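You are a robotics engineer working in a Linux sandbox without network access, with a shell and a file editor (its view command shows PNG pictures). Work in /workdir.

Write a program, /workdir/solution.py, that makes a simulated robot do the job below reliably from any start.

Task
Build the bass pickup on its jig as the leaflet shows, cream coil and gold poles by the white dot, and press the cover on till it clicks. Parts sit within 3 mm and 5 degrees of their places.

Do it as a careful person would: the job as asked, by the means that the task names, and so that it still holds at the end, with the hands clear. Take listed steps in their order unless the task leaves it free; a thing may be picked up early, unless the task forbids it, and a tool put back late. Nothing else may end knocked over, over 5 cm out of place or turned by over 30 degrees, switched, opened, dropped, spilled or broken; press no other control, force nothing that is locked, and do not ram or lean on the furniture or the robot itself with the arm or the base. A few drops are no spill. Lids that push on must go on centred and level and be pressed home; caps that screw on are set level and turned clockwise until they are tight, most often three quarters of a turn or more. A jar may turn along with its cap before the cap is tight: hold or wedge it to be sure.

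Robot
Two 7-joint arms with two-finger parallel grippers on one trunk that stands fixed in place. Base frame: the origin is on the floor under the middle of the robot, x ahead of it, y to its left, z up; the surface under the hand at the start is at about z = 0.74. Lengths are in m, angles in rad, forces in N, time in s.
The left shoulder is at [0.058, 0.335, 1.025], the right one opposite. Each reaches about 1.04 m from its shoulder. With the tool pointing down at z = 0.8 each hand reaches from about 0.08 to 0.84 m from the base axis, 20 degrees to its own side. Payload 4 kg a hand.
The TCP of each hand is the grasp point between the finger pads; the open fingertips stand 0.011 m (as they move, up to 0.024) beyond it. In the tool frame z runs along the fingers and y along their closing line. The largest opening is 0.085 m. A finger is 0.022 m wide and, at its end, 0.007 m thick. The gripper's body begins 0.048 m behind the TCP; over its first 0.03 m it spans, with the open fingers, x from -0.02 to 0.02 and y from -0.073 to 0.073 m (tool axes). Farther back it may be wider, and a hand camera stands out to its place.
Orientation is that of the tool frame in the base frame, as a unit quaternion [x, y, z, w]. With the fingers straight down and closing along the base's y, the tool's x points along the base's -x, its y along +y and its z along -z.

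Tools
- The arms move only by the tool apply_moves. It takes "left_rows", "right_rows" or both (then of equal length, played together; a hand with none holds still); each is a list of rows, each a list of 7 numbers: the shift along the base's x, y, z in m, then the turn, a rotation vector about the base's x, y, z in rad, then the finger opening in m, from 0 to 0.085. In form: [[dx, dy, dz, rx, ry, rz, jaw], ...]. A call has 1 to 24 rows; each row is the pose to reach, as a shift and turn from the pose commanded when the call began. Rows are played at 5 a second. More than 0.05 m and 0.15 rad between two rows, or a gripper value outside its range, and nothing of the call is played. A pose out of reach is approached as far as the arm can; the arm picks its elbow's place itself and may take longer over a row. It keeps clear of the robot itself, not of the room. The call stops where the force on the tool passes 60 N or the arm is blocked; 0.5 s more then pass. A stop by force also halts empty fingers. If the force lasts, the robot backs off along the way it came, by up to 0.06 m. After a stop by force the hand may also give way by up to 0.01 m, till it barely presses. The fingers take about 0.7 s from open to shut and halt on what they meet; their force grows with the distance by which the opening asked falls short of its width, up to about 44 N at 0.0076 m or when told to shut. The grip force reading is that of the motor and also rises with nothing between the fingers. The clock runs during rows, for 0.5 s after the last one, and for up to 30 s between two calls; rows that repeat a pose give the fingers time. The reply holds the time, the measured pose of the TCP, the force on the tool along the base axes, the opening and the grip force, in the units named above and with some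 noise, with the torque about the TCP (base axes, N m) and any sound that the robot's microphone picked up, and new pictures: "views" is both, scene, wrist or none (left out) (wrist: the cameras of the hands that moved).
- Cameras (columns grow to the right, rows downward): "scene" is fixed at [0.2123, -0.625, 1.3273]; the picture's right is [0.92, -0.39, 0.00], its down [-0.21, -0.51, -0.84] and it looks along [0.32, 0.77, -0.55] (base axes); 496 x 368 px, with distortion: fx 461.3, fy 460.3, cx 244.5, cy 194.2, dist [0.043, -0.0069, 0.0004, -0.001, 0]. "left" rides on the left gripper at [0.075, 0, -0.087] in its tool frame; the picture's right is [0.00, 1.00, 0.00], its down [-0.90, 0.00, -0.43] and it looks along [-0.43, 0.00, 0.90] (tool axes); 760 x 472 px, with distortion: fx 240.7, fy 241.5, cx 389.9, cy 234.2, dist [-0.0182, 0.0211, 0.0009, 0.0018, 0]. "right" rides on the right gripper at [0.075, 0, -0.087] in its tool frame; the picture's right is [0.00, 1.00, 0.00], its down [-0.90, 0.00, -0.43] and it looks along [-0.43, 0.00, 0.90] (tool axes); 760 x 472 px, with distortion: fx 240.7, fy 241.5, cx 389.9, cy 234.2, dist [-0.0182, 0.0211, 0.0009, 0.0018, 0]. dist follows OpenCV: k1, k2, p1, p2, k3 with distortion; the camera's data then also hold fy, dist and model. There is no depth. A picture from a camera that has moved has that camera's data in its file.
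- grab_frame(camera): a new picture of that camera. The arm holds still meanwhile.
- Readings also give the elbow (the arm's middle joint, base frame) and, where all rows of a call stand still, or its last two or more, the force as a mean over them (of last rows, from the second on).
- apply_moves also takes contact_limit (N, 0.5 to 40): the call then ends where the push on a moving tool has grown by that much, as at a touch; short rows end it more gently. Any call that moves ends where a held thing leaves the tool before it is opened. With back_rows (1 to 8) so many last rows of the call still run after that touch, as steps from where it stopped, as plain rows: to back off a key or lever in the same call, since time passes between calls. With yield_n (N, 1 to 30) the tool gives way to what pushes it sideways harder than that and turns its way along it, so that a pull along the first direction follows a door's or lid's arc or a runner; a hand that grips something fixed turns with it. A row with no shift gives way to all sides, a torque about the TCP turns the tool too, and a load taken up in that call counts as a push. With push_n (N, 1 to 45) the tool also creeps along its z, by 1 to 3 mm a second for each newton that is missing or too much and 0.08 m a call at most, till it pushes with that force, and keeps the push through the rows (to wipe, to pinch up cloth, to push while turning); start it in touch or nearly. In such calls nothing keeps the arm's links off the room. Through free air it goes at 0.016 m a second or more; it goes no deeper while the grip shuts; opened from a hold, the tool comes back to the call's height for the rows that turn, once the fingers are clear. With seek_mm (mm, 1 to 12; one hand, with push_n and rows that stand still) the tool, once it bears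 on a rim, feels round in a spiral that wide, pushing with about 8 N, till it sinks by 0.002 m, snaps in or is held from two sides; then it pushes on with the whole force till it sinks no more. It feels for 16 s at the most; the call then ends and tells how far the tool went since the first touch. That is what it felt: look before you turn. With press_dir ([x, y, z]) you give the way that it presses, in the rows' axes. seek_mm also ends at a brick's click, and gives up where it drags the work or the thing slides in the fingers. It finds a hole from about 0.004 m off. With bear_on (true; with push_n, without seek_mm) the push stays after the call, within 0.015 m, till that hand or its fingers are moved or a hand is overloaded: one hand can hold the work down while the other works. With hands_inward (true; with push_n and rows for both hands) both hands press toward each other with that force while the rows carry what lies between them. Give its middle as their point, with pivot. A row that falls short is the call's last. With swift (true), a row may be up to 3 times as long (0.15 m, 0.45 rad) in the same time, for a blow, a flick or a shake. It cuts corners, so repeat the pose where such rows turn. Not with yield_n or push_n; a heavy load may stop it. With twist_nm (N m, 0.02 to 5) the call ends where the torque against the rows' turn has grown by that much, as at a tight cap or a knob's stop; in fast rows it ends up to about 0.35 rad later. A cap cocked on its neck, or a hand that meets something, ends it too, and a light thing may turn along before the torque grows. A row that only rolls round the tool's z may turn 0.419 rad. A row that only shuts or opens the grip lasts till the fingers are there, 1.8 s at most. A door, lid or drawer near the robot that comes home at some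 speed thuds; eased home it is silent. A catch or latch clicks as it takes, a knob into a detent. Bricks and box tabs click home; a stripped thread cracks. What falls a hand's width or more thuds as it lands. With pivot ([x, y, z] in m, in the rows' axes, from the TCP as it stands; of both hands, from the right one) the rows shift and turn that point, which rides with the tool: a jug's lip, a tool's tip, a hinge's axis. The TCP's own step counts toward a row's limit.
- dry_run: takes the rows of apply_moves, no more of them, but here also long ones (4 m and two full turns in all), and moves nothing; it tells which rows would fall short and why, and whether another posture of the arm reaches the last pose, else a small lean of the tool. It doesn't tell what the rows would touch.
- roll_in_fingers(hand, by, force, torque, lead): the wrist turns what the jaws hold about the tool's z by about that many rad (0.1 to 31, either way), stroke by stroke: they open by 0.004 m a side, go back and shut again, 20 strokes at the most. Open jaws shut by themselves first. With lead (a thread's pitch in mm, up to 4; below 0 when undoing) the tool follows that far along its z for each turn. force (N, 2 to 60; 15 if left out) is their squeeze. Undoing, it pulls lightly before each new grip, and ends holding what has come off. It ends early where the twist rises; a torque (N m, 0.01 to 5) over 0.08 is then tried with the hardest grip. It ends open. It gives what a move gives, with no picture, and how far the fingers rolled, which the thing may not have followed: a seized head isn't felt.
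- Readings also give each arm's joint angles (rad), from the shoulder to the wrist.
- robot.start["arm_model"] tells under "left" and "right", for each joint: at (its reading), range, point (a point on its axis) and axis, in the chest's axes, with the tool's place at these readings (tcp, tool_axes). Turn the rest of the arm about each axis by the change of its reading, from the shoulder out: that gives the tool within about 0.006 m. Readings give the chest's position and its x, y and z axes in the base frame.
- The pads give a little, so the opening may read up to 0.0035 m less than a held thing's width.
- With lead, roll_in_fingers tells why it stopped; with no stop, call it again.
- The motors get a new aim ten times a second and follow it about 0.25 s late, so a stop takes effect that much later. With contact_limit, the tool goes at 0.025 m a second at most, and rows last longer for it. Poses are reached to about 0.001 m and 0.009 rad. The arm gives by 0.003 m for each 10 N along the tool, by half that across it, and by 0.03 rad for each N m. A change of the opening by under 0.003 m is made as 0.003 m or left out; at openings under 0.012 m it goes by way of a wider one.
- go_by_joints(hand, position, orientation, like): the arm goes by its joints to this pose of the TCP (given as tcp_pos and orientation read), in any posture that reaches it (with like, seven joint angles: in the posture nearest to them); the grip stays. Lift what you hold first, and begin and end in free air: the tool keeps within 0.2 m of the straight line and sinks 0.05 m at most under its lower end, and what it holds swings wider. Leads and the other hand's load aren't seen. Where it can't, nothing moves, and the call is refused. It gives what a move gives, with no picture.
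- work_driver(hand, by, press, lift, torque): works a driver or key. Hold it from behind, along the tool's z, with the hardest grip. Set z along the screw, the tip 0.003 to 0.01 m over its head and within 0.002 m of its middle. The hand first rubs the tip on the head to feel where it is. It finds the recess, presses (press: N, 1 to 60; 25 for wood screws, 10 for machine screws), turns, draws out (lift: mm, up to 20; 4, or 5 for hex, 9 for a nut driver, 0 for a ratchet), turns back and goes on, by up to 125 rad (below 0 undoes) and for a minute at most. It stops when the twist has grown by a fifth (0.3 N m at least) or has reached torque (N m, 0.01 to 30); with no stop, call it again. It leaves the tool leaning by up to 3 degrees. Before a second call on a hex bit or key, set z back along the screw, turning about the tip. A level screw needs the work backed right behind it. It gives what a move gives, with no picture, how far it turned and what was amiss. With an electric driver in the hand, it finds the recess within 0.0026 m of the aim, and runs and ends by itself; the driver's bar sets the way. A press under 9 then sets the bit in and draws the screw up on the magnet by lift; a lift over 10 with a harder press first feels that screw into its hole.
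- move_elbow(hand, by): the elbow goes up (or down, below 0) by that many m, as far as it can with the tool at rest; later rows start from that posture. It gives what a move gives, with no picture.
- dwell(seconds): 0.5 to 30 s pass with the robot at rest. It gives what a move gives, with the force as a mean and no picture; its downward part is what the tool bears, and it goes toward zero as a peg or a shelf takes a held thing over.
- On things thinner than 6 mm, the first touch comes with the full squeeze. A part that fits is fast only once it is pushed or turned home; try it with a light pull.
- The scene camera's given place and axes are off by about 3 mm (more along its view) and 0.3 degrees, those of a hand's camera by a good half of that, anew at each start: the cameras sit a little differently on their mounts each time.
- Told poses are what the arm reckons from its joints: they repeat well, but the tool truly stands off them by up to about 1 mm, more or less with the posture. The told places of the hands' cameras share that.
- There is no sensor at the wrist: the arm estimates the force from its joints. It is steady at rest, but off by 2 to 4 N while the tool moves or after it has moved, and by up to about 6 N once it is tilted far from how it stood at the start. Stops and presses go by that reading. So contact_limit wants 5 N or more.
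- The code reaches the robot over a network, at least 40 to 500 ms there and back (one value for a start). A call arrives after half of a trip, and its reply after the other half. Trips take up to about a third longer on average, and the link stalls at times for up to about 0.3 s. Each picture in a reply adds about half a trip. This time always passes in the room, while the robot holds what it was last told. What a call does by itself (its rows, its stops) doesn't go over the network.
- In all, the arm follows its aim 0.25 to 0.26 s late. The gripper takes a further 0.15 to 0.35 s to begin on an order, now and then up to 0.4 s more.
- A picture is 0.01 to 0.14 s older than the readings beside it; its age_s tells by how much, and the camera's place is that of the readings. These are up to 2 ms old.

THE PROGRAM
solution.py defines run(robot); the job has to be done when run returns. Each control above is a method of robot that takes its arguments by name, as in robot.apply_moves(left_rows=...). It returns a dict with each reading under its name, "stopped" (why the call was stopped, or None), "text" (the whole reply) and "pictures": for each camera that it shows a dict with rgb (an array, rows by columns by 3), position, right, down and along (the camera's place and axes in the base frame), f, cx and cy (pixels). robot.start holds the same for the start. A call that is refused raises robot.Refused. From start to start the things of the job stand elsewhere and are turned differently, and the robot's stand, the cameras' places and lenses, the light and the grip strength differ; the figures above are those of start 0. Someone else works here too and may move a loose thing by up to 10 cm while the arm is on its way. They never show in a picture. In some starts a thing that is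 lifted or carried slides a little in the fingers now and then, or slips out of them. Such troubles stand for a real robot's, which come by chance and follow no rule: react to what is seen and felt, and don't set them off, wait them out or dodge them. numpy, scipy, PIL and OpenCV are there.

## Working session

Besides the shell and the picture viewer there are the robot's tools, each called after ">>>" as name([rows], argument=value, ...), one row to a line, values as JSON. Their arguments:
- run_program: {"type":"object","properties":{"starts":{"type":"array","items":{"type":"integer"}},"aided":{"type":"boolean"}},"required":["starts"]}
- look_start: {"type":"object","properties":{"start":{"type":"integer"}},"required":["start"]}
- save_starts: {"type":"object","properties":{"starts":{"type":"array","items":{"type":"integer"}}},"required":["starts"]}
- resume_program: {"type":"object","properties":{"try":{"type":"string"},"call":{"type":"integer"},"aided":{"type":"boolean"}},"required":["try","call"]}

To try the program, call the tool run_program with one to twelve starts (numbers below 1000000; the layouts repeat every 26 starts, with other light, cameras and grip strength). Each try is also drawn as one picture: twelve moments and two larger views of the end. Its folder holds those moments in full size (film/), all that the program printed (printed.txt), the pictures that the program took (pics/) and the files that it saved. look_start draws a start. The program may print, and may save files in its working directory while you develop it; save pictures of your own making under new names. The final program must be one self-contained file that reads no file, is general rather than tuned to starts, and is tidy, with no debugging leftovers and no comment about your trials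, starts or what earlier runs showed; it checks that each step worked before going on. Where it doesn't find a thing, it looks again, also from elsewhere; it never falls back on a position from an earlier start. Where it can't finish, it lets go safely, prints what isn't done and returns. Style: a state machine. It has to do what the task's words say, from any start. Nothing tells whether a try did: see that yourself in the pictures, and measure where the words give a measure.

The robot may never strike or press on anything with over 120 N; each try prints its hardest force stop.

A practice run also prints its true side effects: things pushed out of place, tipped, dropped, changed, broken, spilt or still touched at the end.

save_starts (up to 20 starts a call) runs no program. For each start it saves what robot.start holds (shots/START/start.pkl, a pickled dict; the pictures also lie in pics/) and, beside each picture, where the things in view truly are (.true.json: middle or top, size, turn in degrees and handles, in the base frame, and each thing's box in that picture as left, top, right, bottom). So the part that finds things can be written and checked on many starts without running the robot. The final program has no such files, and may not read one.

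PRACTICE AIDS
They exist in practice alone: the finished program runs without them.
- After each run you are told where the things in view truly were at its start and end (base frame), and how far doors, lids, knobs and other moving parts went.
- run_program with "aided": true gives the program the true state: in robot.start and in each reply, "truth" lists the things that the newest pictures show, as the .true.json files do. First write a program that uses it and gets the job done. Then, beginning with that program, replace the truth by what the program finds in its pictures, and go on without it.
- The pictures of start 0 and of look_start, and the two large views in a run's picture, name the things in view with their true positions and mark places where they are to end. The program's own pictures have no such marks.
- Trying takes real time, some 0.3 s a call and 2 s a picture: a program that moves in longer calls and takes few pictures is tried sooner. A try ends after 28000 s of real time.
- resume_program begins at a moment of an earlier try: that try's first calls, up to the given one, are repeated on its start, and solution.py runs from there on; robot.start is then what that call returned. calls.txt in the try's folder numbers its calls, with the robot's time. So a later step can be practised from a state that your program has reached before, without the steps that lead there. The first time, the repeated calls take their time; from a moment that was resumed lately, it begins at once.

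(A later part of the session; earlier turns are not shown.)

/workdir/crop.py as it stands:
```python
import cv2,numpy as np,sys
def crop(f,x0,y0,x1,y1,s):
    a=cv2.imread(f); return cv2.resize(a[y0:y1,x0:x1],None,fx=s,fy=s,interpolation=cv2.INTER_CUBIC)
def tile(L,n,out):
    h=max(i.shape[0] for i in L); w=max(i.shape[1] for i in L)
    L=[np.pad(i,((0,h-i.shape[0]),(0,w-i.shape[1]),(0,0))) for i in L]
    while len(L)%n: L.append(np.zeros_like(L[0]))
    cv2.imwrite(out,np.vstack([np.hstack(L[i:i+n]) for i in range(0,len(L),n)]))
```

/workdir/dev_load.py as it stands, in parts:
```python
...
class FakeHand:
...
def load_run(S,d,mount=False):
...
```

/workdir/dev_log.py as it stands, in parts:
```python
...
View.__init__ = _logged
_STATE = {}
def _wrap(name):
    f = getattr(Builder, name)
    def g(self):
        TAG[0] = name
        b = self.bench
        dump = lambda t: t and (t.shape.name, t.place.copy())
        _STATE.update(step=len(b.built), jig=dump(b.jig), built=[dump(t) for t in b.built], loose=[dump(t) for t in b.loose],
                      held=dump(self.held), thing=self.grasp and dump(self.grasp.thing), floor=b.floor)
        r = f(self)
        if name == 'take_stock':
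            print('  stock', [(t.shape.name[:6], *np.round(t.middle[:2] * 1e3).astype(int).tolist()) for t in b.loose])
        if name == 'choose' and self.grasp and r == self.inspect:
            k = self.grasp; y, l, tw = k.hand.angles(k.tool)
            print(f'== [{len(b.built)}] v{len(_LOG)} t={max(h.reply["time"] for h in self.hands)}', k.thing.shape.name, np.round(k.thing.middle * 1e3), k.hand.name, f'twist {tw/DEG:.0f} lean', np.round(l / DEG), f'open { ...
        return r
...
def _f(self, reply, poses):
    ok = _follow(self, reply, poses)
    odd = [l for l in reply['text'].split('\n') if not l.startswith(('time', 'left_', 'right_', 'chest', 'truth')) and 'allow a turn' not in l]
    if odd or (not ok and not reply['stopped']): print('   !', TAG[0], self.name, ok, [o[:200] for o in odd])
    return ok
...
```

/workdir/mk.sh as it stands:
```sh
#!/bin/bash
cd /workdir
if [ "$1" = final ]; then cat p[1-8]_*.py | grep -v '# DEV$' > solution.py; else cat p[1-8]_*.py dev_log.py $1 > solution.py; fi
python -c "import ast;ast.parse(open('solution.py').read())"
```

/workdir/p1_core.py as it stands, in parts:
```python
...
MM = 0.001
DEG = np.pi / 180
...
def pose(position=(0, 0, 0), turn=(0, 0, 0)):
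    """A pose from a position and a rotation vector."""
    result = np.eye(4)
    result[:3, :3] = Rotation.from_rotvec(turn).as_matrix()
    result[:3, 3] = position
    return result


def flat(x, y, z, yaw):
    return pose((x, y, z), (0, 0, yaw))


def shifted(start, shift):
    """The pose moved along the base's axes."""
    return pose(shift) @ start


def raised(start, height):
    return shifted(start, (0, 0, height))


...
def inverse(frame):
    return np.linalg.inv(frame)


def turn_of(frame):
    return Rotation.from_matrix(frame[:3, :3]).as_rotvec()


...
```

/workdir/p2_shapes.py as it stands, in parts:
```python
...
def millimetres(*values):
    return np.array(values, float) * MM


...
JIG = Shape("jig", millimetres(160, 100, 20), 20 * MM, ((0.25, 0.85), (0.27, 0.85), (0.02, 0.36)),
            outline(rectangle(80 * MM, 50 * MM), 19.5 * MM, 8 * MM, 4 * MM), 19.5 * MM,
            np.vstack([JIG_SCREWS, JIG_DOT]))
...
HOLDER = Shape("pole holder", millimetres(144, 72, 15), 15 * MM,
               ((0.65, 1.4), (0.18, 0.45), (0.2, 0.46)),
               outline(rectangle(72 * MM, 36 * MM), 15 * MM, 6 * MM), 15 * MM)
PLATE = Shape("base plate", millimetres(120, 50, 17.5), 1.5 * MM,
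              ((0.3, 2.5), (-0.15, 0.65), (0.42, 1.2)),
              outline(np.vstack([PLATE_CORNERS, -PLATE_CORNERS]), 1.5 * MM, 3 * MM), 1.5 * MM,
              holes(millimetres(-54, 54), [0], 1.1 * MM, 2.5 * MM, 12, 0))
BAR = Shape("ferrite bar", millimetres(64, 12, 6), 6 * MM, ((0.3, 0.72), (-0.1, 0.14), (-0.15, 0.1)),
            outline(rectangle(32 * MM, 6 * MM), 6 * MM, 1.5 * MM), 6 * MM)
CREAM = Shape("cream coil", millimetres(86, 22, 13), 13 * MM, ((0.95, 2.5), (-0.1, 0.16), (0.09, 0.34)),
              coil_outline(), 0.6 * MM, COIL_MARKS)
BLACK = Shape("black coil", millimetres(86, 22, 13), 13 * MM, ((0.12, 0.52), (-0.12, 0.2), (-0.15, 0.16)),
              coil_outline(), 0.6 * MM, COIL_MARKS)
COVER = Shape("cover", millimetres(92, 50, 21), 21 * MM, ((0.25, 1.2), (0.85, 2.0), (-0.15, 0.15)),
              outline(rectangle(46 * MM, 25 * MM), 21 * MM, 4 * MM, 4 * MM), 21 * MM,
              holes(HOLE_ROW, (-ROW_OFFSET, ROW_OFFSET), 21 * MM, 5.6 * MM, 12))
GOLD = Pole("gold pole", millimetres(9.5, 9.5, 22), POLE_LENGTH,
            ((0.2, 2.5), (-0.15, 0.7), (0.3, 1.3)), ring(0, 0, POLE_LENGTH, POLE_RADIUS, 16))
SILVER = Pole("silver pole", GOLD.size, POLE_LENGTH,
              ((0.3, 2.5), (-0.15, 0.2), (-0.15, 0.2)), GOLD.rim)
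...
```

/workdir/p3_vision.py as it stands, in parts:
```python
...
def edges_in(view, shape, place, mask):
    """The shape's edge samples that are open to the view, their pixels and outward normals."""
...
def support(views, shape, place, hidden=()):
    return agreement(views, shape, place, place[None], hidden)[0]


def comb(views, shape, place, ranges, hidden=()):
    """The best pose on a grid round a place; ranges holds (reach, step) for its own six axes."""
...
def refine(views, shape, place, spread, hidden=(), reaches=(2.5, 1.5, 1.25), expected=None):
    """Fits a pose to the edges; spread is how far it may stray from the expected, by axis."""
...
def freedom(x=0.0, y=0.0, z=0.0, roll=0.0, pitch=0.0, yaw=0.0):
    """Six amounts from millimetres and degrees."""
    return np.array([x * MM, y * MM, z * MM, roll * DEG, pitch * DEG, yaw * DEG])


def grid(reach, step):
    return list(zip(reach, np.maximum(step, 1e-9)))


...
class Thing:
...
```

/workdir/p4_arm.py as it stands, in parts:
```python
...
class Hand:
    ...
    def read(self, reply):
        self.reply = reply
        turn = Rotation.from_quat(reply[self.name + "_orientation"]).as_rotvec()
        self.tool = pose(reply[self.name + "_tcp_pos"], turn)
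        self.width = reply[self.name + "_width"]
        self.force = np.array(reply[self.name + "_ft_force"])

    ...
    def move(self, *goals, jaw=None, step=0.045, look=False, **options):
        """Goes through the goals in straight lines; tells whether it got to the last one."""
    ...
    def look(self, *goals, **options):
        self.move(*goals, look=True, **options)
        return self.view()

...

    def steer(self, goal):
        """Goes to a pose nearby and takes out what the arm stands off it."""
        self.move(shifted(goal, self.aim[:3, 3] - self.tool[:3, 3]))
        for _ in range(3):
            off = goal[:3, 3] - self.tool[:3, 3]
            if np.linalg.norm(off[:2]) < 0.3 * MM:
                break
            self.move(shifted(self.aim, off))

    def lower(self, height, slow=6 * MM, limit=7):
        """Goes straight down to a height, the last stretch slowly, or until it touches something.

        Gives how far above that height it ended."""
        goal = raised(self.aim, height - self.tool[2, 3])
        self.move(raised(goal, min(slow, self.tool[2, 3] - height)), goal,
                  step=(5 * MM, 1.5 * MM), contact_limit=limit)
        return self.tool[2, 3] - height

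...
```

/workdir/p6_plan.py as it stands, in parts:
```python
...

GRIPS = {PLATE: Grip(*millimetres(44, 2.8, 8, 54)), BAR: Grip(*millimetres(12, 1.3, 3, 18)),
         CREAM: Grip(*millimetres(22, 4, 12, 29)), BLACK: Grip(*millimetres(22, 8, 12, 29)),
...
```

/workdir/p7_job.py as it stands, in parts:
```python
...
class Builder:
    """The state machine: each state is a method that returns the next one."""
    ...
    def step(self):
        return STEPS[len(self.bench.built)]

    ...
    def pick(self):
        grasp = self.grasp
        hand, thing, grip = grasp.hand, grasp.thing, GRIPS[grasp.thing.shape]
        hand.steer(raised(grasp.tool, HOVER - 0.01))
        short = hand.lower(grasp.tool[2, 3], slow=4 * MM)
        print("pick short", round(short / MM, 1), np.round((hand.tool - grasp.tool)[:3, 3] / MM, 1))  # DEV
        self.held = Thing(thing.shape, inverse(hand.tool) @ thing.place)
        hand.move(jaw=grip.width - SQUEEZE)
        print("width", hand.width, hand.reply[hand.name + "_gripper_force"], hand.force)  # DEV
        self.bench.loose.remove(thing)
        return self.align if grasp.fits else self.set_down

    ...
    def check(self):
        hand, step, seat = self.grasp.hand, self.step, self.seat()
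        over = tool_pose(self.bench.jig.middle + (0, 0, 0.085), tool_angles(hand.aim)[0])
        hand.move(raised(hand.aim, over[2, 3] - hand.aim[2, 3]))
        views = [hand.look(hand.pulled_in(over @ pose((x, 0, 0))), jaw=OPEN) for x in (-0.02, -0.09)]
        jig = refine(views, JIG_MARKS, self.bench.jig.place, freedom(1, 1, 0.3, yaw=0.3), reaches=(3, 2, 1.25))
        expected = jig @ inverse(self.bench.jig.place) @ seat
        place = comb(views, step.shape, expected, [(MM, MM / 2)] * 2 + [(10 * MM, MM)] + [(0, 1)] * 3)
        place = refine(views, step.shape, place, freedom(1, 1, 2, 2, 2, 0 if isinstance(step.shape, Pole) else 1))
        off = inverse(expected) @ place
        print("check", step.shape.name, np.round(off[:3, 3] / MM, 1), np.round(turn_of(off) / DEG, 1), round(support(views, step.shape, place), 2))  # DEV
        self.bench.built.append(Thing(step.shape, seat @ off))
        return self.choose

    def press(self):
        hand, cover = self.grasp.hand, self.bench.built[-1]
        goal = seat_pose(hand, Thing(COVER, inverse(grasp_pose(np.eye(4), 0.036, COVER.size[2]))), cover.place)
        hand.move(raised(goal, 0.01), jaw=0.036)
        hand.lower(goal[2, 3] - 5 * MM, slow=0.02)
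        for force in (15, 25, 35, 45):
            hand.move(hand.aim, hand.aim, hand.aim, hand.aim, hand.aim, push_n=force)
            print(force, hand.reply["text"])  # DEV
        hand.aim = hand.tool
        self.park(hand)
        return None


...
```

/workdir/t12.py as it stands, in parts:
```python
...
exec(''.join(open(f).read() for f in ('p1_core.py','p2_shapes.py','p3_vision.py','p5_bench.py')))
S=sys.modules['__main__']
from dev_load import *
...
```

```bash
cd /workdir && grep -v -E '^(left_|right_|chest|right joints)' runs/010_start0/printed.txt | cut -c1-230 | head -70
```

```text
   ! calibrate left False ["stopped in row 12 (left hand): the force on the tool changed by as much as was asked; the commanded pose now lies on the row's line, as far along as the tool got"]
left floor 0.7401 merit 0.9172166362730176
   ! calibrate right False ["stopped in row 14 (right hand): the force on the tool changed by as much as was asked; the commanded pose now lies on the row's line, as far along as the tool got"]
right floor 0.7394999999999999 merit 0.9053164426947153
  stock [('pole h', 574, -130), ('cover', 711, -57), ('base p', 430, 239), ('cream ', 607, 269), ('black ', 713, 117), ('ferrit', 405, 71), ('gold p', 492, 6), ('gold p', 398, -52), ('gold p', 526, 172), ('gold p', 687, -167), ('s
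== [0] v20 t=61.8 base plate [430. 239. 749.] left twist 175 lean [0. 0.] open 58 fits True cost 0.4 
inspect base plate [ 0.2 -0.1 -0. ] 0.92
pick short -0.7 [-0.1  0.7 -0.7]
width 0.0451 26.0 [-0.3 -0.3  0.8]
   ! align left False ['stopped in row 15 (left hand): the held thing left the tool; the commanded pose is now the measured one']
align jig [-0.3  0.1  0. ] held [-0.8 -0.6 -0.1] [-0.1 -0.3 -0.5] 0.12 0.0389
insert short 1.5 [ 0.4 -0.4  0.5] [0.6 0.2 3.6] None
check base plate [-0.3  0.  -1.5] [-0.3 -2.6  0.5] 0.14
== [1] v24 t=96.0 ferrite bar [405.  71. 743.] left twist 130 lean [-0.  0.] open 26 fits True cost 0.3 
inspect ferrite bar [-0.5  0.1 -0. ] 0.82
pick short -0.3 [ 0.1  0.  -0.3]
width 0.0118 20.5 [0.3 0.5 1.2]
align jig [-0.3 -0.1  0.2] held [ 0.4  0.3 -0.2] [-0.   1.   0.6] 0.93 0.0118
   ! insert left False ["stopped in row 7 (left hand): the force on the tool changed by as much as was asked; the commanded pose now lies on the row's line, as far along as the tool got"]
insert short 6.9 [ 0.7 -0.4  5.9] [1.2 0.5 0.5] stopped in row 7 (left hand): the force on the tool changed by as much as was asked; the commanded pose now lies on the row's line, as far along as the tool got
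check ferrite bar [0.9 1.  0.1] [-0.5 -0.9 -0.5] 0.89
== [2] v28 t=114.0 cream coil [607. 269. 746.] left twist 184 lean [-0. -0.] open 36 fits True cost 0.6 
inspect cream coil [ 0.7 -0.7 -0. ] 0.98
pick short -1.4 [-0.3  0.5 -1.4]
width 0.0218 21.8 [ 0.9  1.4 -1.6]
align jig [ 0.1 -0.1  0.2] held [ 0.3  0.2 -0.5] [-0.  -1.   0.2] 0.96 0.0218
   ! insert left False ["stopped in row 8 (left hand): the force on the tool changed by as much as was asked; the commanded pose now lies on the row's line, as far along as the tool got"]
insert short 10.5 [1.3 0.2 9.5] [ 0.4  0.6 -1.5] stopped in row 8 (left hand): the force on the tool changed by as much as was asked; the commanded pose now lies on the row's line, as far along as the tool got
check cream coil [ 1.1 -0.   3.3] [-0.6  4.2 -1.1] 0.62
== [3] v32 t=138.2 black coil [713. 117. 746.] left twist 71 lean [0. 0.] open 36 fits True cost 1.1 
inspect black coil [ 0.2  0.2 -0. ] 0.91
pick short 0.7 [-0.8  0.3  0.7]
width 0.0218 21.6 [0.1 1.2 1.4]
align jig [-0.1  0.   0.3] held [-0.1  1.2 -0.1] [-0.1  0.5 -0.2] 0.85 0.0218
insert short 3.2 [0.7 0.4 9.2] [1.3 1.6 5. ] None
check black coil [ 0.3 -0.8 -3.3] [-0.7 -1.5 -2.4] 0.24
== [4] v36 t=158.7 gold pole [398. -52. 751.] right twist 115 lean [-0. -0.] open 24 fits True cost 0.3 
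inspect gold pole [ 0.4 -0.1  0. ] 0.84
pick short -0.5 [ 0.2  0.3 -0.5]
width 0.0096 31.4 [-3.3 -0.8  1.3]
align jig [-0.2  0.3 -0.1] held [ 0.4  0.1 -0. ] [-0.1 -0.3 -0. ] 0.56 0.0096
   ! insert right False []
   ! insert right False []
insert short 2.9 [ 0.7  0.8 12.4] [-6.1  0.3 18.1] None
   ! check right False []
check gold pole [-1.4  0.9  8.6] [-2.2 -1.1  0. ] 0.19
== [5] v40 t=184.3 gold pole [526. 172. 751.] left twist 124 lean [-0.  0.] open 24 fits True cost 0.3 
inspect gold pole [ 0.2 -0.1 -0. ] 0.84
pick short 0.8 [-0.1  0.4  0.8]
width 0.0092 30.8 [0.8 0.7 0.4]
align jig [-0.3 -0.2  0.1] held [-0.3  0.3  0.1] [-0.4 -0.3 -0. ] 0.48 0.0092
   ! insert left False []
   ! insert left False ["stopped in row 11 (left hand): the force on the tool changed by as much as was asked; the commanded pose now lies on the row's line, as far along as the tool got"]
insert short 4.5 [ 0.6 -1.7 14. ] [0.6 0.6 2.6] stopped in row 11 (left hand): the force on the tool changed by as much as was asked; the commanded pose now lies on the row's line, as far along as the tool got
check gold pole [ 0.1 -0.9 -8.2] [-0.   0.9  0. ] 0.11
== [6] v44 t=208.6 gold pole [492.   6. 751.] left twist 127 lean [ 0. -0.] open 24 fits True cost 0.4 
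inspect gold pole [ 0.2 -0.2  0. ] 0.7
pick short -0.0 [ 0.  -0.5 -0. ]
width 0.0092 19.8 [1.4 1.1 1.5]
align jig [-0.  -0.1  0.3] held [-0.5  0.3  0.1] [-0.2  0.2  0. ] 0.49 0.0092
   ! insert left False ["stopped in row 10 (left hand): the force on the tool changed by as much as was asked; the commanded pose now lies on the row's line, as far along as the tool got"]
insert short 7.4 [ 0.3 -0.1 16.9] [-0.5  0.3  0.4] stopped in row 10 (left hand): the force on the tool changed by as much as was asked; the commanded pose now lies on the row's line, as far along as the tool got
check gold pole [1.1 2.  0.4] [-1.9  0.7  0. ] 0.73
== [7] v48 t=230.0 gold pole [ 687. -167.  751.] right twist 120 lean [-0.  0.] open 24 fits True cost 0.6 
inspect gold pole [-0.6 -0.1 -0. ] 0.88
pick short -0.2 [ 0.   0.2 -0.2]
width 0.0096 18.8 [-2.3  0.   1.9]
align jig [ 0.   0.  -0.1] held [ 0.3 -0.1  0.1] [ 0.3 -0.1 -0. ] 0.69 0.0096
   ! insert right False ["stopped in row 7 (right hand): the force on the tool changed by as much as was asked; the commanded pose now lies on the row's line, as far along as the tool got"]
insert short 11.2 [ 0.2  0.5 20.7] [-4.4  3.2  1.3] stopped in row 7 (right hand): the force on the tool changed by as much as was asked; the commanded pose now lies on the row's line, as far along as the tool got
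```

```bash
cd /workdir && cat > dv.py <<'EOF'
import sys,time
exec(''.join(open(f).read() for f in sorted(__import__('glob').glob('/workdir/p[1-8]_*.py'))))
S=sys.modules[__name__]
from dev_load import *
from crop import tile
SH={s.name:s for s in (JIG,HOLDER,PLATE,BAR,CREAM,BLACK,COVER,GOLD,SILVER)}
def load(d):
    H,V=load_run(S,glob.glob(f'/workdir/runs/{d}*')[0])
    for v in V:
        h=FakeHand(v.hand.name); h.mount=v.meta['mount']; h.told_mount=v.hand.told_mount; v.hand=h
    return V
def show(v,items=(),box=(240,130,540,400),s=2):
    x0,y0,x1,y1=box
    im=cv2.resize(np.clip(v.rgb[y0:y1,x0:x1,::-1]*1.2,0,255).astype(np.uint8),None,fx=s,fy=s,interpolation=cv2.INTER_CUBIC)
    for k,(sh,pl) in enumerate(items):
        _,px,_=edges_in(v,sh,pl,v.clear)
        for u in px: cv2.circle(im,tuple(np.round(((u-(x0,y0)+.5)*s-.5)*8).astype(int)),6,((0,255,0),(255,0,255),(255,255,0))[k%3],-1,cv2.LINE_AA,3)
    cv2.putText(im,f'{v.tag} {v.meta["step"]} {v.hand.name[0]}',(4,16),0,.55,(255,255,255),1)
    return im
if __name__=='__main__':
    V=load(sys.argv[1]); idx=eval('np.r_['+sys.argv[2]+']'); s=float(sys.argv[3]) if len(sys.argv)>3 else 1.5
    bx=eval(sys.argv[4]) if len(sys.argv)>4 else (240,130,540,400)
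    tile([show(V[i],s=s,box=bx) for i in idx],min(len(idx),int(1800/((bx[2]-bx[0])*s))),'/workdir/v/a.png')
EOF
python dv.py 010 20:32; sed -n 22,40p runs/010_start0/calls.txt | tr '\n' ';'
```

```text
22 61.8 s apply_moves;23 69.4 s dry_run;24 72.6 s apply_moves;25 77.1 s apply_moves;26 78.1 s apply_moves;27 78.9 s apply_moves;28 79.6 s apply_moves;29 80.4 s apply_moves;30 82.8 s apply_moves;31 84.9 s apply_moves;32 88.3 s apply_moves;33 89.1 s apply_moves;34 91.7 s apply_moves;35 92.8 s apply_moves;36 93.8 s apply_moves;37 94.8 s apply_moves;38 96.0 s apply_moves;39 96.3 s dry_run;40 98.6 s apply_moves;
```

View /workdir/v/a.png

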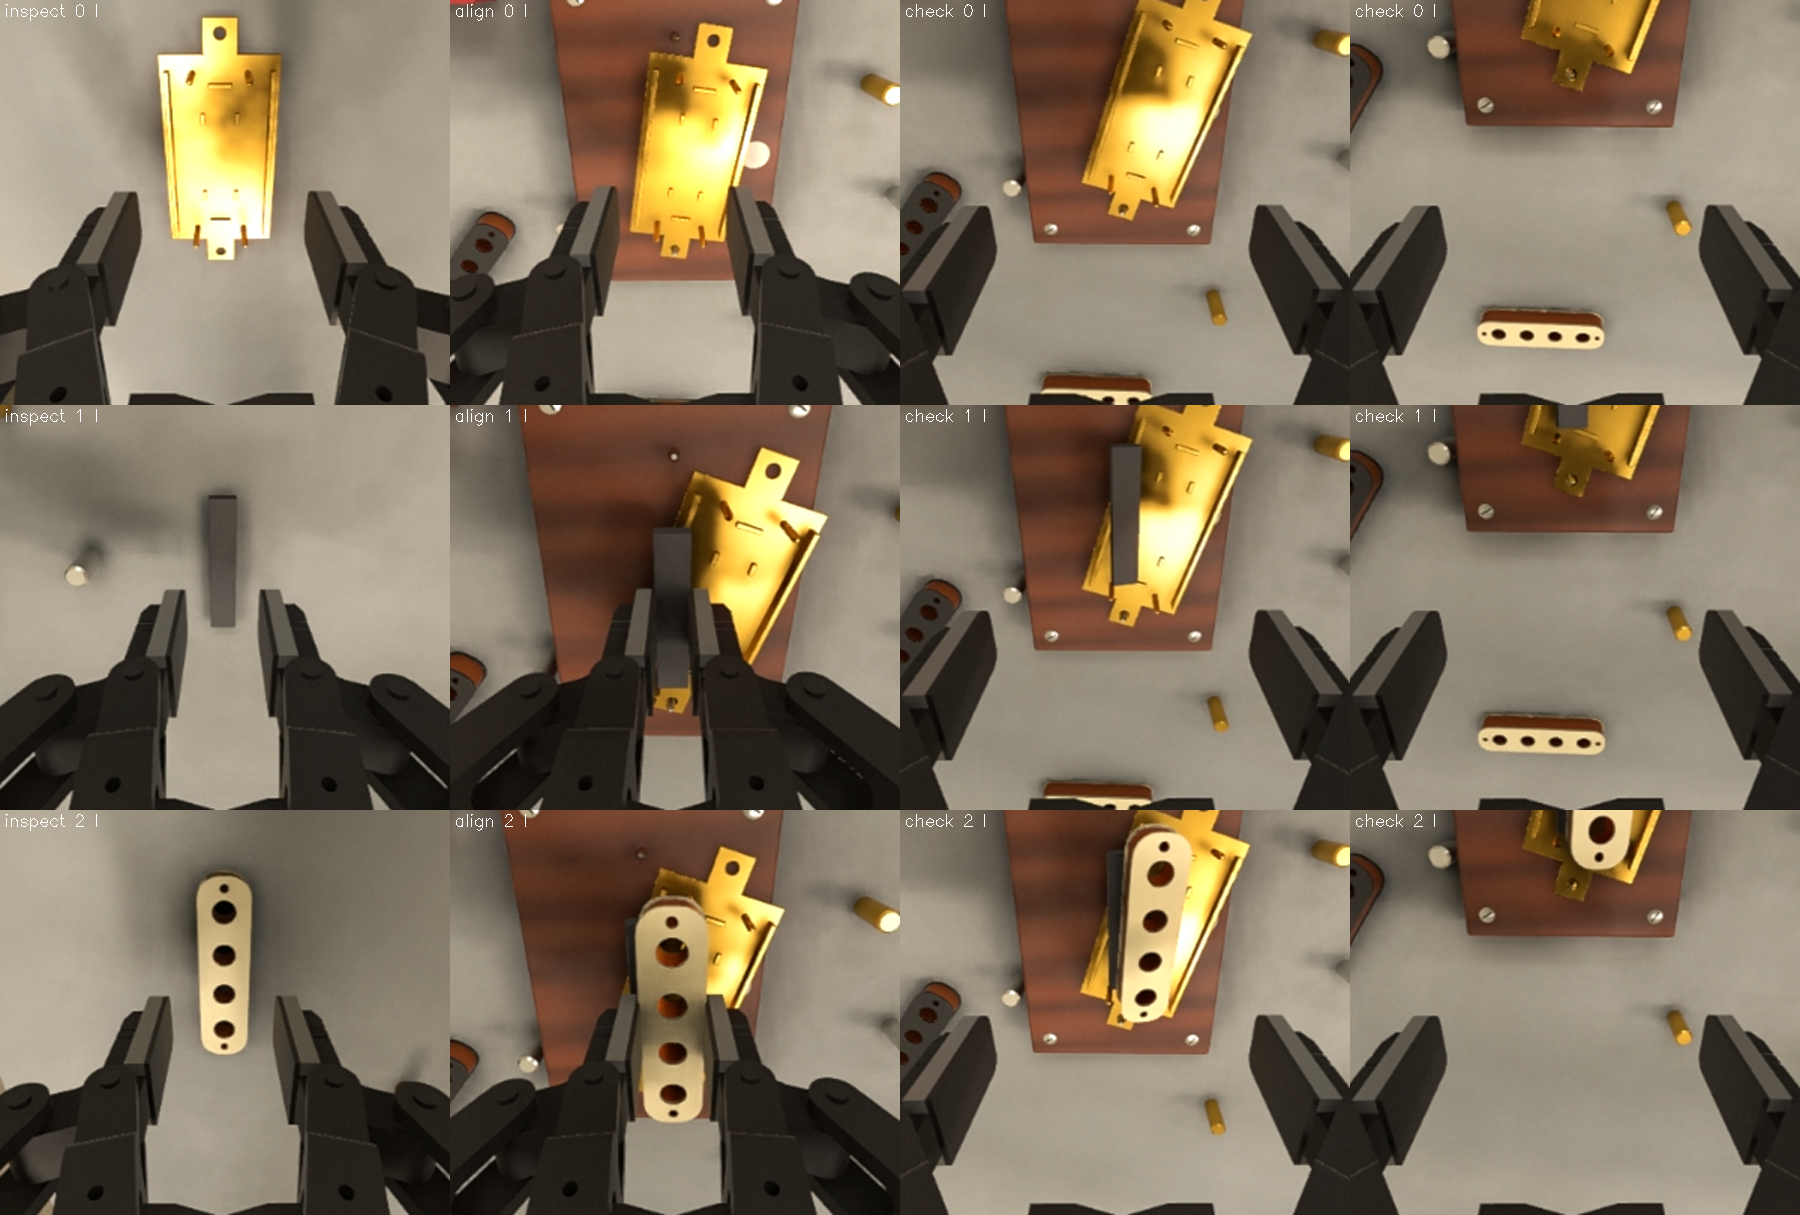

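```bash
cd /workdir && cat > e1.py <<'EOF'

def _align(self):
    hand, held = self.grasp.hand, self.held
    def meas(tag, view):
        place = hand.tool @ held.place
        seen = comb([view], PLATE, place, grid(freedom(4, 1, 6, 0, 8, 0), freedom(1, 1, 1, 1, 2, 1)))
        seen = refine([view], PLATE, seen, freedom(2, 1, 2, 3, 3, 1))
        off = inverse(place) @ seen
        print(tag, np.round(off[:3, 3] / MM, 1), np.round(turn_of(off) / DEG, 1), round(support([view], PLATE, seen), 2), hand.width, hand.reply[hand.name + '_gripper_force'], np.round((hand.tool - hand.aim)[:3, 3] / MM, 1))
    meas('shut', hand.look())
    meas('lift', hand.look(raised(hand.aim, 0.02)))
    hand.read(self.robot.dwell(seconds=10)); meas('10s', hand.look())
    a = hand.aim
    for k in range(3):
        meas('shake', hand.look(shifted(a, (0, 0, .04)), flat(0, 0, 0, 0) @ shifted(a, (0.03, -0.1, .04)) @ pose(turn=(0, 0, -.5)), shifted(a, (0, 0, .04)), a))
    rng = np.random.default_rng(0)
    for k in range(8):
        hand.move(shifted(a, rng.normal(0, 1, 3) * (0.0007 if k > 3 else 0.005)))
        print(np.round((hand.aim - a)[:3, 3] / MM, 1), np.round((hand.tool - hand.aim)[:3, 3] / MM, 1), np.round(turn_of(hand.tool @ inverse(hand.aim)) * 1e3))
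    hand.lower(self.grasp.tool[2, 3]); hand.move(jaw=0.06); hand.move(raised(hand.aim, .05))
Builder.align = _align
EOF
./mk.sh e1.py
```

```text
(no output)
```

>>> run_program(starts=[0,2,6])

```text
start 0: the program ran to its end; ended at 117 s after 48 calls; force stops 0; side effects: none; picture: runs/011_start0/film.png
truly, at the start (base frame, m): brass base plate middle [0.43, 0.239, 0.749], turned 160.0 degrees; ferrite bar middle [0.404, 0.07, 0.743], turned 92.0 degrees; cream coil middle [0.607, 0.268, 0.746], turned 177.0 degrees; black coil middle [0.713, 0.117, 0.746], turned 52.0 degrees; gold pole piece middle [0.686, -0.168, 0.751], turned -69.0 degrees; gold pole piece middle [0.398, -0.053, 0.751], turned 13.0 degrees; gold pole piece middle [0.526, 0.172, 0.751], turned -147.0 degrees; gold pole piece middle [0.492, 0.006, 0.751], turned -131.0 degrees; silver pole piece middle [0.645, 0.078, 0.751], turned -160.0 degrees; silver pole piece middle [0.52, -0.202, 0.751], turned -104.0 degrees; silver pole piece middle [0.47, -0.202, 0.751], turned 155.0 degrees; silver pole piece middle [0.464, 0.068, 0.751], turned 156.0 degrees; pickup cover middle [0.71, -0.058, 0.751], turned 178.0 degrees; pole holder middle [0.573, -0.13, 0.747], turned 0.0 degrees
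truly, at the end (base frame, m): brass base plate middle [0.432, 0.238, 0.749], turned 160.0 degrees; ferrite bar middle [0.404, 0.07, 0.743], turned 92.0 degrees; cream coil middle [0.607, 0.268, 0.746], turned 177.0 degrees; gold pole piece middle [0.398, -0.053, 0.751], turned 13.0 degrees; gold pole piece middle [0.526, 0.172, 0.751], turned -147.0 degrees; gold pole piece middle [0.492, 0.006, 0.751], turned -131.0 degrees; silver pole piece middle [0.52, -0.202, 0.751], turned -104.0 degrees; silver pole piece middle [0.464, 0.068, 0.751], turned 156.0 degrees; switch tip middle [0.521, -0.5, 0.806], turned -90.0 degrees; knurled nut middle [0.521, -0.5, 0.791], turned -90.0 degrees; new panel middle [0.529, -0.555, 0.784], turned -82.0 degrees; black knob middle [0.537, -0.608, 0.805], turned -90.0 degrees; knurled nut middle [0.537, -0.608, 0.791], turned -90.0 degrees; guitar body middle [0.622, -0.469, 0.774], turned -90.0 degrees; pole holder middle [0.573, -0.13, 0.747], turned 0.0 degrees; cracked panel middle [0.578, -0.727, 0.754], turned 0.0 degrees
   ! calibrate left False ["stopped in row 13 (left hand): the force on the tool changed by as much as was asked; the commanded pose now lies on the row's line, as far along as the tool got"]
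left floor 0.7401 merit 0.9292669014729075
   ! calibrate right False ["stopped in row 14 (right hand): the force on the tool changed by as much as was asked; the commanded pose now lies on the row's line, as far along as the tool got"]
right floor 0.7396999999999999 merit 0.9101565811374104
  stock [('pole h', 574, -130), ('cover', 710, -57), ('base p', 430, 240), ('cream ', 607, 269), ('black ', 712, 117), ('ferrit', 405, 71), ('gold p', 527, 172), ('gold p', 686, -167), ('gold p', 397, -52), ('gold p', 492, 6), ('silver', 470, -202), ('silver', 520, -201), ('silver', 464, 69), ('silver', 645, 79)]
== [0] v20 t=62.7 base plate [430. 240. 749.] left twist 175 lean [0. 0.] open 58 fits True cost 0.4 
inspect base plate [-0.5 -0.4 -0. ] 0.92
pick short -0.2 [ 0.1  0.2 -0.2]
width 0.0451 26.4 [0.7 0.8 1.7]
shut [ 0.1  0.1 -0.4] [ 0.  -0.2  0.1] 0.88 0.0451 26.1 [-0.3 -0.1 -0.2]
lift [ 0.2  0.  -0.4] [-0.2 -0.2  0.1] 0.86 0.0451 26.0 [-0.5 -0.2 -0.2]
10s [ 0.2  0.  -0.4] [-0.3 -0.3  0.1] 0.86 0.0451 25.9 [-0.6 -0.2 -0.3]
shake [ 0.2  0.  -0.4] [-0.2 -0.3  0.1] 0.86 0.0451 25.8 [-0.9 -0.3  0.2]
shake [ 0.2  0.  -0.4] [-0.1 -0.2  0.1] 0.86 0.0451 25.5 [-0.6 -0.1 -0.1]
   ! pick left False ['stopped in row 3 (left hand): the held thing left the tool; the commanded pose is now the measured one']
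shake [-3.6 -1.  -5.9] [ 0.1 -5.5  0.1] 0.02 0.0389 0.0 [0. 0. 0.]
[ 0.6 -0.7  3.2] [-0.5 -0.5 -0.4] [ 2. -2. -1.]
[ 0.5 -2.7  1.8] [ 0.1  0.4 -0.3] [ 1. -4.  1.]
[ 6.5  4.7 -3.5] [ 0.4 -0.3 -0.2] [-1. -6.  1.]
[-6.3 -3.1  0.2] [0.1 0.1 0.3] [-1. -6.  1.]
[-1.6 -0.2 -0.9] [-0.4 -0.6  0.1] [-1. -4. -1.]
[-0.5 -0.4 -0.2] [0.1 0.2 0.5] [-1. -6.  1.]
[ 0.3  0.7 -0.1] [-0.5  0.1  0.2] [ 1. -4.  1.]
[ 1.  -0.5  0.2] [-0.2 -0.4  0.1] [ 1. -4.  1.]
   ! pick left False ["stopped in row 6 (left hand): the force on the tool changed by as much as was asked; the commanded pose now lies on the row's line, as far along as the tool got"]

start 2: the program ran to its end; ended at 119 s after 49 calls; force stops 0; side effects: none; picture: runs/011_start2/film.png
truly, at the start (base frame, m): brass base plate middle [0.431, -0.004, 0.749], turned -111.0 degrees; ferrite bar middle [0.691, 0.12, 0.743], turned -171.0 degrees; cream coil middle [0.475, 0.253, 0.746], turned 105.0 degrees; black coil middle [0.58, 0.206, 0.746], turned 46.0 degrees; gold pole piece middle [0.342, -0.216, 0.751], turned -17.0 degrees; gold pole piece middle [0.744, 0.079, 0.751], turned 14.0 degrees; gold pole piece middle [0.75, 0.115, 0.751], turned 45.0 degrees; gold pole piece middle [0.506, 0.081, 0.751], turned 54.0 degrees; silver pole piece middle [0.455, 0.166, 0.751], turned 97.0 degrees; silver pole piece middle [0.596, 0.108, 0.751], turned -35.0 degrees; silver pole piece middle [0.562, 0.139, 0.751], turned -156.0 degrees; silver pole piece middle [0.727, -0.183, 0.751], turned -2.0 degrees; pickup cover middle [0.713, -0.044, 0.751], turned -137.0 degrees; pole holder middle [0.573, -0.18, 0.747], turned 0.0 degrees
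truly, at the end (base frame, m): brass base plate middle [0.433, -0.004, 0.749], turned -111.0 degrees; ferrite bar middle [0.691, 0.12, 0.743], turned -171.0 degrees; black coil middle [0.58, 0.206, 0.746], turned 46.0 degrees; gold pole piece middle [0.744, 0.079, 0.751], turned 14.0 degrees; gold pole piece middle [0.75, 0.115, 0.751], turned 45.0 degrees; gold pole piece middle [0.506, 0.081, 0.751], turned 54.0 degrees; silver pole piece middle [0.596, 0.108, 0.751], turned -35.0 degrees; silver pole piece middle [0.562, 0.139, 0.751], turned -156.0 degrees; silver pole piece middle [0.727, -0.183, 0.751], turned -2.0 degrees; pickup cover middle [0.713, -0.044, 0.751], turned -137.0 degrees; pole holder middle [0.573, -0.18, 0.747], turned 0.0 degrees; knurled nut middle [0.521, -0.55, 0.791], turned -90.0 degrees; black knob middle [0.528, -0.599, 0.805], turned -90.0 degrees; knurled nut middle [0.528, -0.599, 0.791], turned -90.0 degrees; new panel middle [0.529, -0.605, 0.784], turned -82.0 degrees; black knob middle [0.537, -0.658, 0.805], turned -90.0 degrees
   ! calibrate left False ["stopped in row 14 (left hand): the force on the tool changed by as much as was asked; the commanded pose now lies on the row's line, as far along as the tool got"]
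left floor 0.7393 merit 0.9279346404390922
   ! calibrate right False ["stopped in row 13 (right hand): the force on the tool changed by as much as was asked; the commanded pose now lies on the row's line, as far along as the tool got"]
right floor 0.7403 merit 0.912574503630115
  stock [('pole h', 574, -180), ('cover', 714, -44), ('base p', 432, -3), ('cream ', 475, 254), ('black ', 579, 206), ('ferrit', 690, 120), ('gold p', 342, -216), ('gold p', 505, 82), ('gold p', 743, 79), ('gold p', 749, 116), ('silver', 455, 167), ('silver', 562, 139), ('silver', 595, 107), ('silver', 728, -183)]
== [0] v20 t=62.3 base plate [432.  -3. 749.] left twist 112 lean [-0. -0.] open 58 fits True cost 0.4 
inspect base plate [-0.1  0.5 -0. ] 0.88
pick short 0.5 [0.6 0.4 0.5]
width 0.0451 34.2 [-0.5 -0.3 -2. ]
shut [ 0.9 -0.7 -0.7] [ 0.2 -0.4 -0.3] 0.84 0.0451 33.8 [ 0.1 -0.2 -0.3]
lift [ 0.6 -0.8 -0.5] [ 0.2 -0.4 -0.4] 0.84 0.0451 33.6 [ 0.3 -0.  -0.5]
10s [ 0.6 -0.7 -0.4] [ 0.3 -0.4 -0.4] 0.84 0.0451 34.0 [ 0.2 -0.1 -0.6]
shake [ 0.6 -0.7 -0.4] [ 0.1 -0.3 -0.4] 0.84 0.0451 34.2 [-0.3 -0.  -0.9]
shake [ 0.6 -0.7 -0.5] [ 0.  -0.5 -0.4] 0.85 0.0451 34.0 [-0.  -0.2 -0.9]
shake [ 0.7 -0.7 -0.5] [ 0.2 -0.4 -0.4] 0.85 0.0451 33.8 [-0.6 -0.2 -0.6]
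[ 0.6 -0.7  3.2] [-0.2  0.1 -0.6] [-2. -1.  2.]
[ 0.5 -2.7  1.8] [ 0.1 -0.  -0.8] [ 1. -2.  2.]
[ 6.5  4.7 -3.5] [-0.6 -0.8 -0. ] [-0.  0. -0.]
[-6.3 -3.1  0.2] [-0.2  0.5 -0.7] [ 1. -2.  2.]
[-1.6 -0.2 -0.9] [-0.2  0.1  0. ] [-0.  0.  2.]
[-0.5 -0.4 -0.2] [-0.6 -0.1 -0.3] [-0.  0.  2.]
[ 0.3  0.7 -0.1] [ 0.  -0.1 -1. ] [-0.  0.  2.]
[ 1.  -0.5  0.2] [-0.5 -0.2 -0.1] [-2. -1.  2.]

start 6: the program ran to its end; ended at 120 s after 49 calls; force stops 0; side effects: none; picture: runs/011_start6/film.png
truly, at the start (base frame, m): brass base plate middle [0.472, 0.225, 0.749], turned 152.0 degrees; ferrite bar middle [0.398, 0.089, 0.743], turned 103.0 degrees; cream coil middle [0.6, 0.231, 0.746], turned -94.0 degrees; black coil middle [0.657, 0.199, 0.746], turned 95.0 degrees; gold pole piece middle [0.5, 0.053, 0.751], turned 154.0 degrees; gold pole piece middle [0.495, 0.101, 0.751], turned 43.0 degrees; gold pole piece middle [0.728, -0.165, 0.751], turned 156.0 degrees; gold pole piece middle [0.733, 0.053, 0.751], turned 99.0 degrees; silver pole piece middle [0.457, -0.109, 0.751], turned -59.0 degrees; silver pole piece middle [0.612, -0.244, 0.751], turned -160.0 degrees; silver pole piece middle [0.446, 0.013, 0.751], turned 105.0 degrees; silver pole piece middle [0.573, 0.147, 0.751], turned -69.0 degrees; pickup cover middle [0.713, -0.066, 0.751], turned 82.0 degrees; pole holder middle [0.573, -0.13, 0.747], turned 0.0 degrees; switch tip middle [0.521, -0.5, 0.806], turned -90.0 degrees; knurled nut middle [0.521, -0.5, 0.791], turned -90.0 degrees
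truly, at the end (base frame, m): brass base plate middle [0.474, 0.225, 0.749], turned 152.0 degrees; ferrite bar middle [0.398, 0.089, 0.743], turned 103.0 degrees; cream coil middle [0.6, 0.231, 0.746], turned -94.0 degrees; black coil middle [0.657, 0.199, 0.746], turned 95.0 degrees; gold pole piece middle [0.5, 0.053, 0.751], turned 154.0 degrees; gold pole piece middle [0.495, 0.101, 0.751], turned 43.0 degrees; gold pole piece middle [0.733, 0.053, 0.751], turned 99.0 degrees; silver pole piece middle [0.457, -0.109, 0.751], turned -59.0 degrees; silver pole piece middle [0.612, -0.244, 0.751], turned -160.0 degrees; silver pole piece middle [0.446, 0.013, 0.751], turned 105.0 degrees; pickup cover middle [0.713, -0.066, 0.751], turned 82.0 degrees; switch tip middle [0.521, -0.5, 0.806], turned -90.0 degrees; knurled nut middle [0.521, -0.5, 0.791], turned -90.0 degrees; black knob middle [0.528, -0.549, 0.805], turned -90.0 degrees; new panel middle [0.529, -0.555, 0.784], turned -82.0 degrees; black knob middle [0.537, -0.608, 0.805], turned -90.0 degrees
   ! calibrate left False ["stopped in row 14 (left hand): the force on the tool changed by as much as was asked; the commanded pose now lies on the row's line, as far along as the tool got"]
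left floor 0.74 merit 0.9309287742559175
   ! calibrate right False ["stopped in row 13 (right hand): the force on the tool changed by as much as was asked; the commanded pose now lies on the row's line, as far along as the tool got"]
right floor 0.7402 merit 0.8953680592953468
  stock [('pole h', 573, -130), ('cover', 713, -66), ('base p', 472, 225), ('cream ', 600, 231), ('black ', 656, 199), ('ferrit', 397, 89), ('gold p', 499, 53), ('gold p', 494, 101), ('gold p', 727, -166), ('gold p', 732, 53), ('silver', 446, 13), ('silver', 573, 147), ('silver', 457, -109), ('silver', 611, -245)]
== [0] v20 t=64.2 base plate [472. 225. 749.] left twist 167 lean [-0. -0.] open 58 fits True cost 0.4 
inspect base plate [-0.3  0.9 -0. ] 0.9
pick short -0.7 [ 0.4 -0.1 -0.7]
width 0.0451 23.0 [-1.5  0.4  0.2]
shut [ 0.4 -0.1 -1.1] [-0.7 -0.4  0. ] 0.87 0.0451 22.7 [-0.1 -0.7 -1. ]
lift [ 0.4 -0.1 -0.9] [-0.9 -0.2 -0.1] 0.86 0.0451 22.6 [ 0.3 -0.7 -0.1]
10s [ 0.4 -0.1 -0.9] [-0.7 -0.2 -0.1] 0.85 0.0451 22.9 [ 0.3 -0.6 -0.3]
shake [ 0.4 -0.1 -1. ] [-0.5 -0.2 -0. ] 0.85 0.0451 22.9 [-0.2 -0.3 -0.9]
shake [ 0.4 -0.1 -0.8] [-0.9 -0.2 -0.1] 0.85 0.0451 23.3 [-0.2 -0.6 -0.5]
shake [ 0.4 -0.1 -0.9] [-0.4 -0.1 -0.1] 0.85 0.0451 22.7 [-0.3 -0.6 -0.8]
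[ 0.6 -0.7  3.2] [-0.4 -0.3 -0.6] [ 2.  1. -1.]
[ 0.5 -2.7  1.8] [ 0.3 -0.7 -0.4] [ 2.  1. -1.]
[ 6.5  4.7 -3.5] [-0.2 -0.1 -0.7] [ 1.  4. -1.]
[-6.3 -3.1  0.2] [-0.3  0.1 -0.2] [ 2.  1. -1.]
[-1.6 -0.2 -0.9] [-0.3 -0.2 -0.9] [ 1.  4. -1.]
[-0.5 -0.4 -0.2] [ 0.1 -0.7 -0.5] [ 0.  2. -1.]
[ 0.3  0.7 -0.1] [-0.1 -0.1 -0.3] [ 0.  2. -1.]
[ 1.  -0.5  0.2] [-0.  -0.2 -1. ] [ 1.  4. -1.]
```

```bash
cd /workdir && for d in runs/011_*; do echo $d; grep -v -E 'calibrate|stock' $d/printed.txt | cut -c1-150; done
```

```text
runs/011_start0
left floor 0.7401 merit 0.9292669014729075
right floor 0.7396999999999999 merit 0.9101565811374104
== [0] v20 t=62.7 base plate [430. 240. 749.] left twist 175 lean [0. 0.] open 58 fits True cost 0.4 
inspect base plate [-0.5 -0.4 -0. ] 0.92
pick short -0.2 [ 0.1  0.2 -0.2]
width 0.0451 26.4 [0.7 0.8 1.7]
shut [ 0.1  0.1 -0.4] [ 0.  -0.2  0.1] 0.88 0.0451 26.1 [-0.3 -0.1 -0.2]
lift [ 0.2  0.  -0.4] [-0.2 -0.2  0.1] 0.86 0.0451 26.0 [-0.5 -0.2 -0.2]
10s [ 0.2  0.  -0.4] [-0.3 -0.3  0.1] 0.86 0.0451 25.9 [-0.6 -0.2 -0.3]
shake [ 0.2  0.  -0.4] [-0.2 -0.3  0.1] 0.86 0.0451 25.8 [-0.9 -0.3  0.2]
shake [ 0.2  0.  -0.4] [-0.1 -0.2  0.1] 0.86 0.0451 25.5 [-0.6 -0.1 -0.1]
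   ! pick left False ['stopped in row 3 (left hand): the held thing left the tool; the commanded pose is now the measured one']
shake [-3.6 -1.  -5.9] [ 0.1 -5.5  0.1] 0.02 0.0389 0.0 [0. 0. 0.]
[ 0.6 -0.7  3.2] [-0.5 -0.5 -0.4] [ 2. -2. -1.]
[ 0.5 -2.7  1.8] [ 0.1  0.4 -0.3] [ 1. -4.  1.]
[ 6.5  4.7 -3.5] [ 0.4 -0.3 -0.2] [-1. -6.  1.]
[-6.3 -3.1  0.2] [0.1 0.1 0.3] [-1. -6.  1.]
[-1.6 -0.2 -0.9] [-0.4 -0.6  0.1] [-1. -4. -1.]
[-0.5 -0.4 -0.2] [0.1 0.2 0.5] [-1. -6.  1.]
[ 0.3  0.7 -0.1] [-0.5  0.1  0.2] [ 1. -4.  1.]
[ 1.  -0.5  0.2] [-0.2 -0.4  0.1] [ 1. -4.  1.]
   ! pick left False ["stopped in row 6 (left hand): the force on the tool changed by as much as was asked; the commanded pose now lies on the row's l
runs/011_start2
left floor 0.7393 merit 0.9279346404390922
right floor 0.7403 merit 0.912574503630115
== [0] v20 t=62.3 base plate [432.  -3. 749.] left twist 112 lean [-0. -0.] open 58 fits True cost 0.4 
inspect base plate [-0.1  0.5 -0. ] 0.88
pick short 0.5 [0.6 0.4 0.5]
width 0.0451 34.2 [-0.5 -0.3 -2. ]
shut [ 0.9 -0.7 -0.7] [ 0.2 -0.4 -0.3] 0.84 0.0451 33.8 [ 0.1 -0.2 -0.3]
lift [ 0.6 -0.8 -0.5] [ 0.2 -0.4 -0.4] 0.84 0.0451 33.6 [ 0.3 -0.  -0.5]
10s [ 0.6 -0.7 -0.4] [ 0.3 -0.4 -0.4] 0.84 0.0451 34.0 [ 0.2 -0.1 -0.6]
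shake [ 0.6 -0.7 -0.4] [ 0.1 -0.3 -0.4] 0.84 0.0451 34.2 [-0.3 -0.  -0.9]
shake [ 0.6 -0.7 -0.5] [ 0.  -0.5 -0.4] 0.85 0.0451 34.0 [-0.  -0.2 -0.9]
shake [ 0.7 -0.7 -0.5] [ 0.2 -0.4 -0.4] 0.85 0.0451 33.8 [-0.6 -0.2 -0.6]
[ 0.6 -0.7  3.2] [-0.2  0.1 -0.6] [-2. -1.  2.]
[ 0.5 -2.7  1.8] [ 0.1 -0.  -0.8] [ 1. -2.  2.]
[ 6.5  4.7 -3.5] [-0.6 -0.8 -0. ] [-0.  0. -0.]
[-6.3 -3.1  0.2] [-0.2  0.5 -0.7] [ 1. -2.  2.]
[-1.6 -0.2 -0.9] [-0.2  0.1  0. ] [-0.  0.  2.]
[-0.5 -0.4 -0.2] [-0.6 -0.1 -0.3] [-0.  0.  2.]
[ 0.3  0.7 -0.1] [ 0.  -0.1 -1. ] [-0.  0.  2.]
[ 1.  -0.5  0.2] [-0.5 -0.2 -0.1] [-2. -1.  2.]
runs/011_start6
left floor 0.74 merit 0.9309287742559175
right floor 0.7402 merit 0.8953680592953468
== [0] v20 t=64.2 base plate [472. 225. 749.] left twist 167 lean [-0. -0.] open 58 fits True cost 0.4 
inspect base plate [-0.3  0.9 -0. ] 0.9
pick short -0.7 [ 0.4 -0.1 -0.7]
width 0.0451 23.0 [-1.5  0.4  0.2]
shut [ 0.4 -0.1 -1.1] [-0.7 -0.4  0. ] 0.87 0.0451 22.7 [-0.1 -0.7 -1. ]
lift [ 0.4 -0.1 -0.9] [-0.9 -0.2 -0.1] 0.86 0.0451 22.6 [ 0.3 -0.7 -0.1]
10s [ 0.4 -0.1 -0.9] [-0.7 -0.2 -0.1] 0.85 0.0451 22.9 [ 0.3 -0.6 -0.3]
shake [ 0.4 -0.1 -1. ] [-0.5 -0.2 -0. ] 0.85 0.0451 22.9 [-0.2 -0.3 -0.9]
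shake [ 0.4 -0.1 -0.8] [-0.9 -0.2 -0.1] 0.85 0.0451 23.3 [-0.2 -0.6 -0.5]
shake [ 0.4 -0.1 -0.9] [-0.4 -0.1 -0.1] 0.85 0.0451 22.7 [-0.3 -0.6 -0.8]
[ 0.6 -0.7  3.2] [-0.4 -0.3 -0.6] [ 2.  1. -1.]
[ 0.5 -2.7  1.8] [ 0.3 -0.7 -0.4] [ 2.  1. -1.]
[ 6.5  4.7 -3.5] [-0.2 -0.1 -0.7] [ 1.  4. -1.]
[-6.3 -3.1  0.2] [-0.3  0.1 -0.2] [ 2.  1. -1.]
[-1.6 -0.2 -0.9] [-0.3 -0.2 -0.9] [ 1.  4. -1.]
[-0.5 -0.4 -0.2] [ 0.1 -0.7 -0.5] [ 0.  2. -1.]
[ 0.3  0.7 -0.1] [-0.1 -0.1 -0.3] [ 0.  2. -1.]
[ 1.  -0.5  0.2] [-0.  -0.2 -1. ] [ 1.  4. -1.]
```

```bash
cd /workdir && python - <<'EOF'
s=open('p4_arm.py').read()
a=s.index('    def steer('); b=s.index('    def lower(')
s=s[:a]+s[b:]
s=s.replace('''        goal = raised(self.aim, height - self.tool[2, 3])
        self.move(raised(goal, min(slow, self.tool[2, 3] - height)), goal,''','''        goal = raised(self.aim, height - self.aim[2, 3])
        self.move(raised(goal, min(slow, self.aim[2, 3] - height)), goal,''')
open('p4_arm.py','w').write(s)
s=open('p7_job.py').read()
s=s.replace('hand.steer(','hand.move(')
s=s.replace('''        self.bench.built.append(Thing(step.shape, seat @ off))
''','''        self.bench.built.append(Thing(step.shape, seat @ off))
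        if support(views, step.shape, place) < 0.3: return None  # DEV
''')
s=s.replace('''print(force, hand.reply["text"])  # DEV''','''print(force, hand.tool[:3, 3], hand.force, hand.width, [k for k in hand.reply if not k.startswith(("left", "right"))])  # DEV''')
open('p7_job.py','w').write(s)
s=open('p6_plan.py').read()
s=s.replace('millimetres(44, 2.8, 8, 54)','millimetres(45, 2.8, 8, 54)')
open('p6_plan.py','w').write(s)
s=open('dev_log.py').read()
s=s.replace("if odd or (not ok and not reply['stopped']): print","odd = [o for o in odd if 'changed by as much as was asked' not in o]\n    if odd or (not ok and not reply['stopped']): print")
s=s.replace("def g(self):","def g(self):\n        _B[:] = [self]").replace("_STATE = {}","_STATE = {}\n_B = []")
s+='''
_print = print
_lines = []
def print(*a):
    _lines.append(' '.join(map(str, a))); open('log.txt', 'w').write('\\n'.join(_lines) + '\\n')
np.set_printoptions(suppress=True, linewidth=200)
'''
open('dev_log.py','w').write(s)
EOF
./mk.sh
```

```text
(no output)
```

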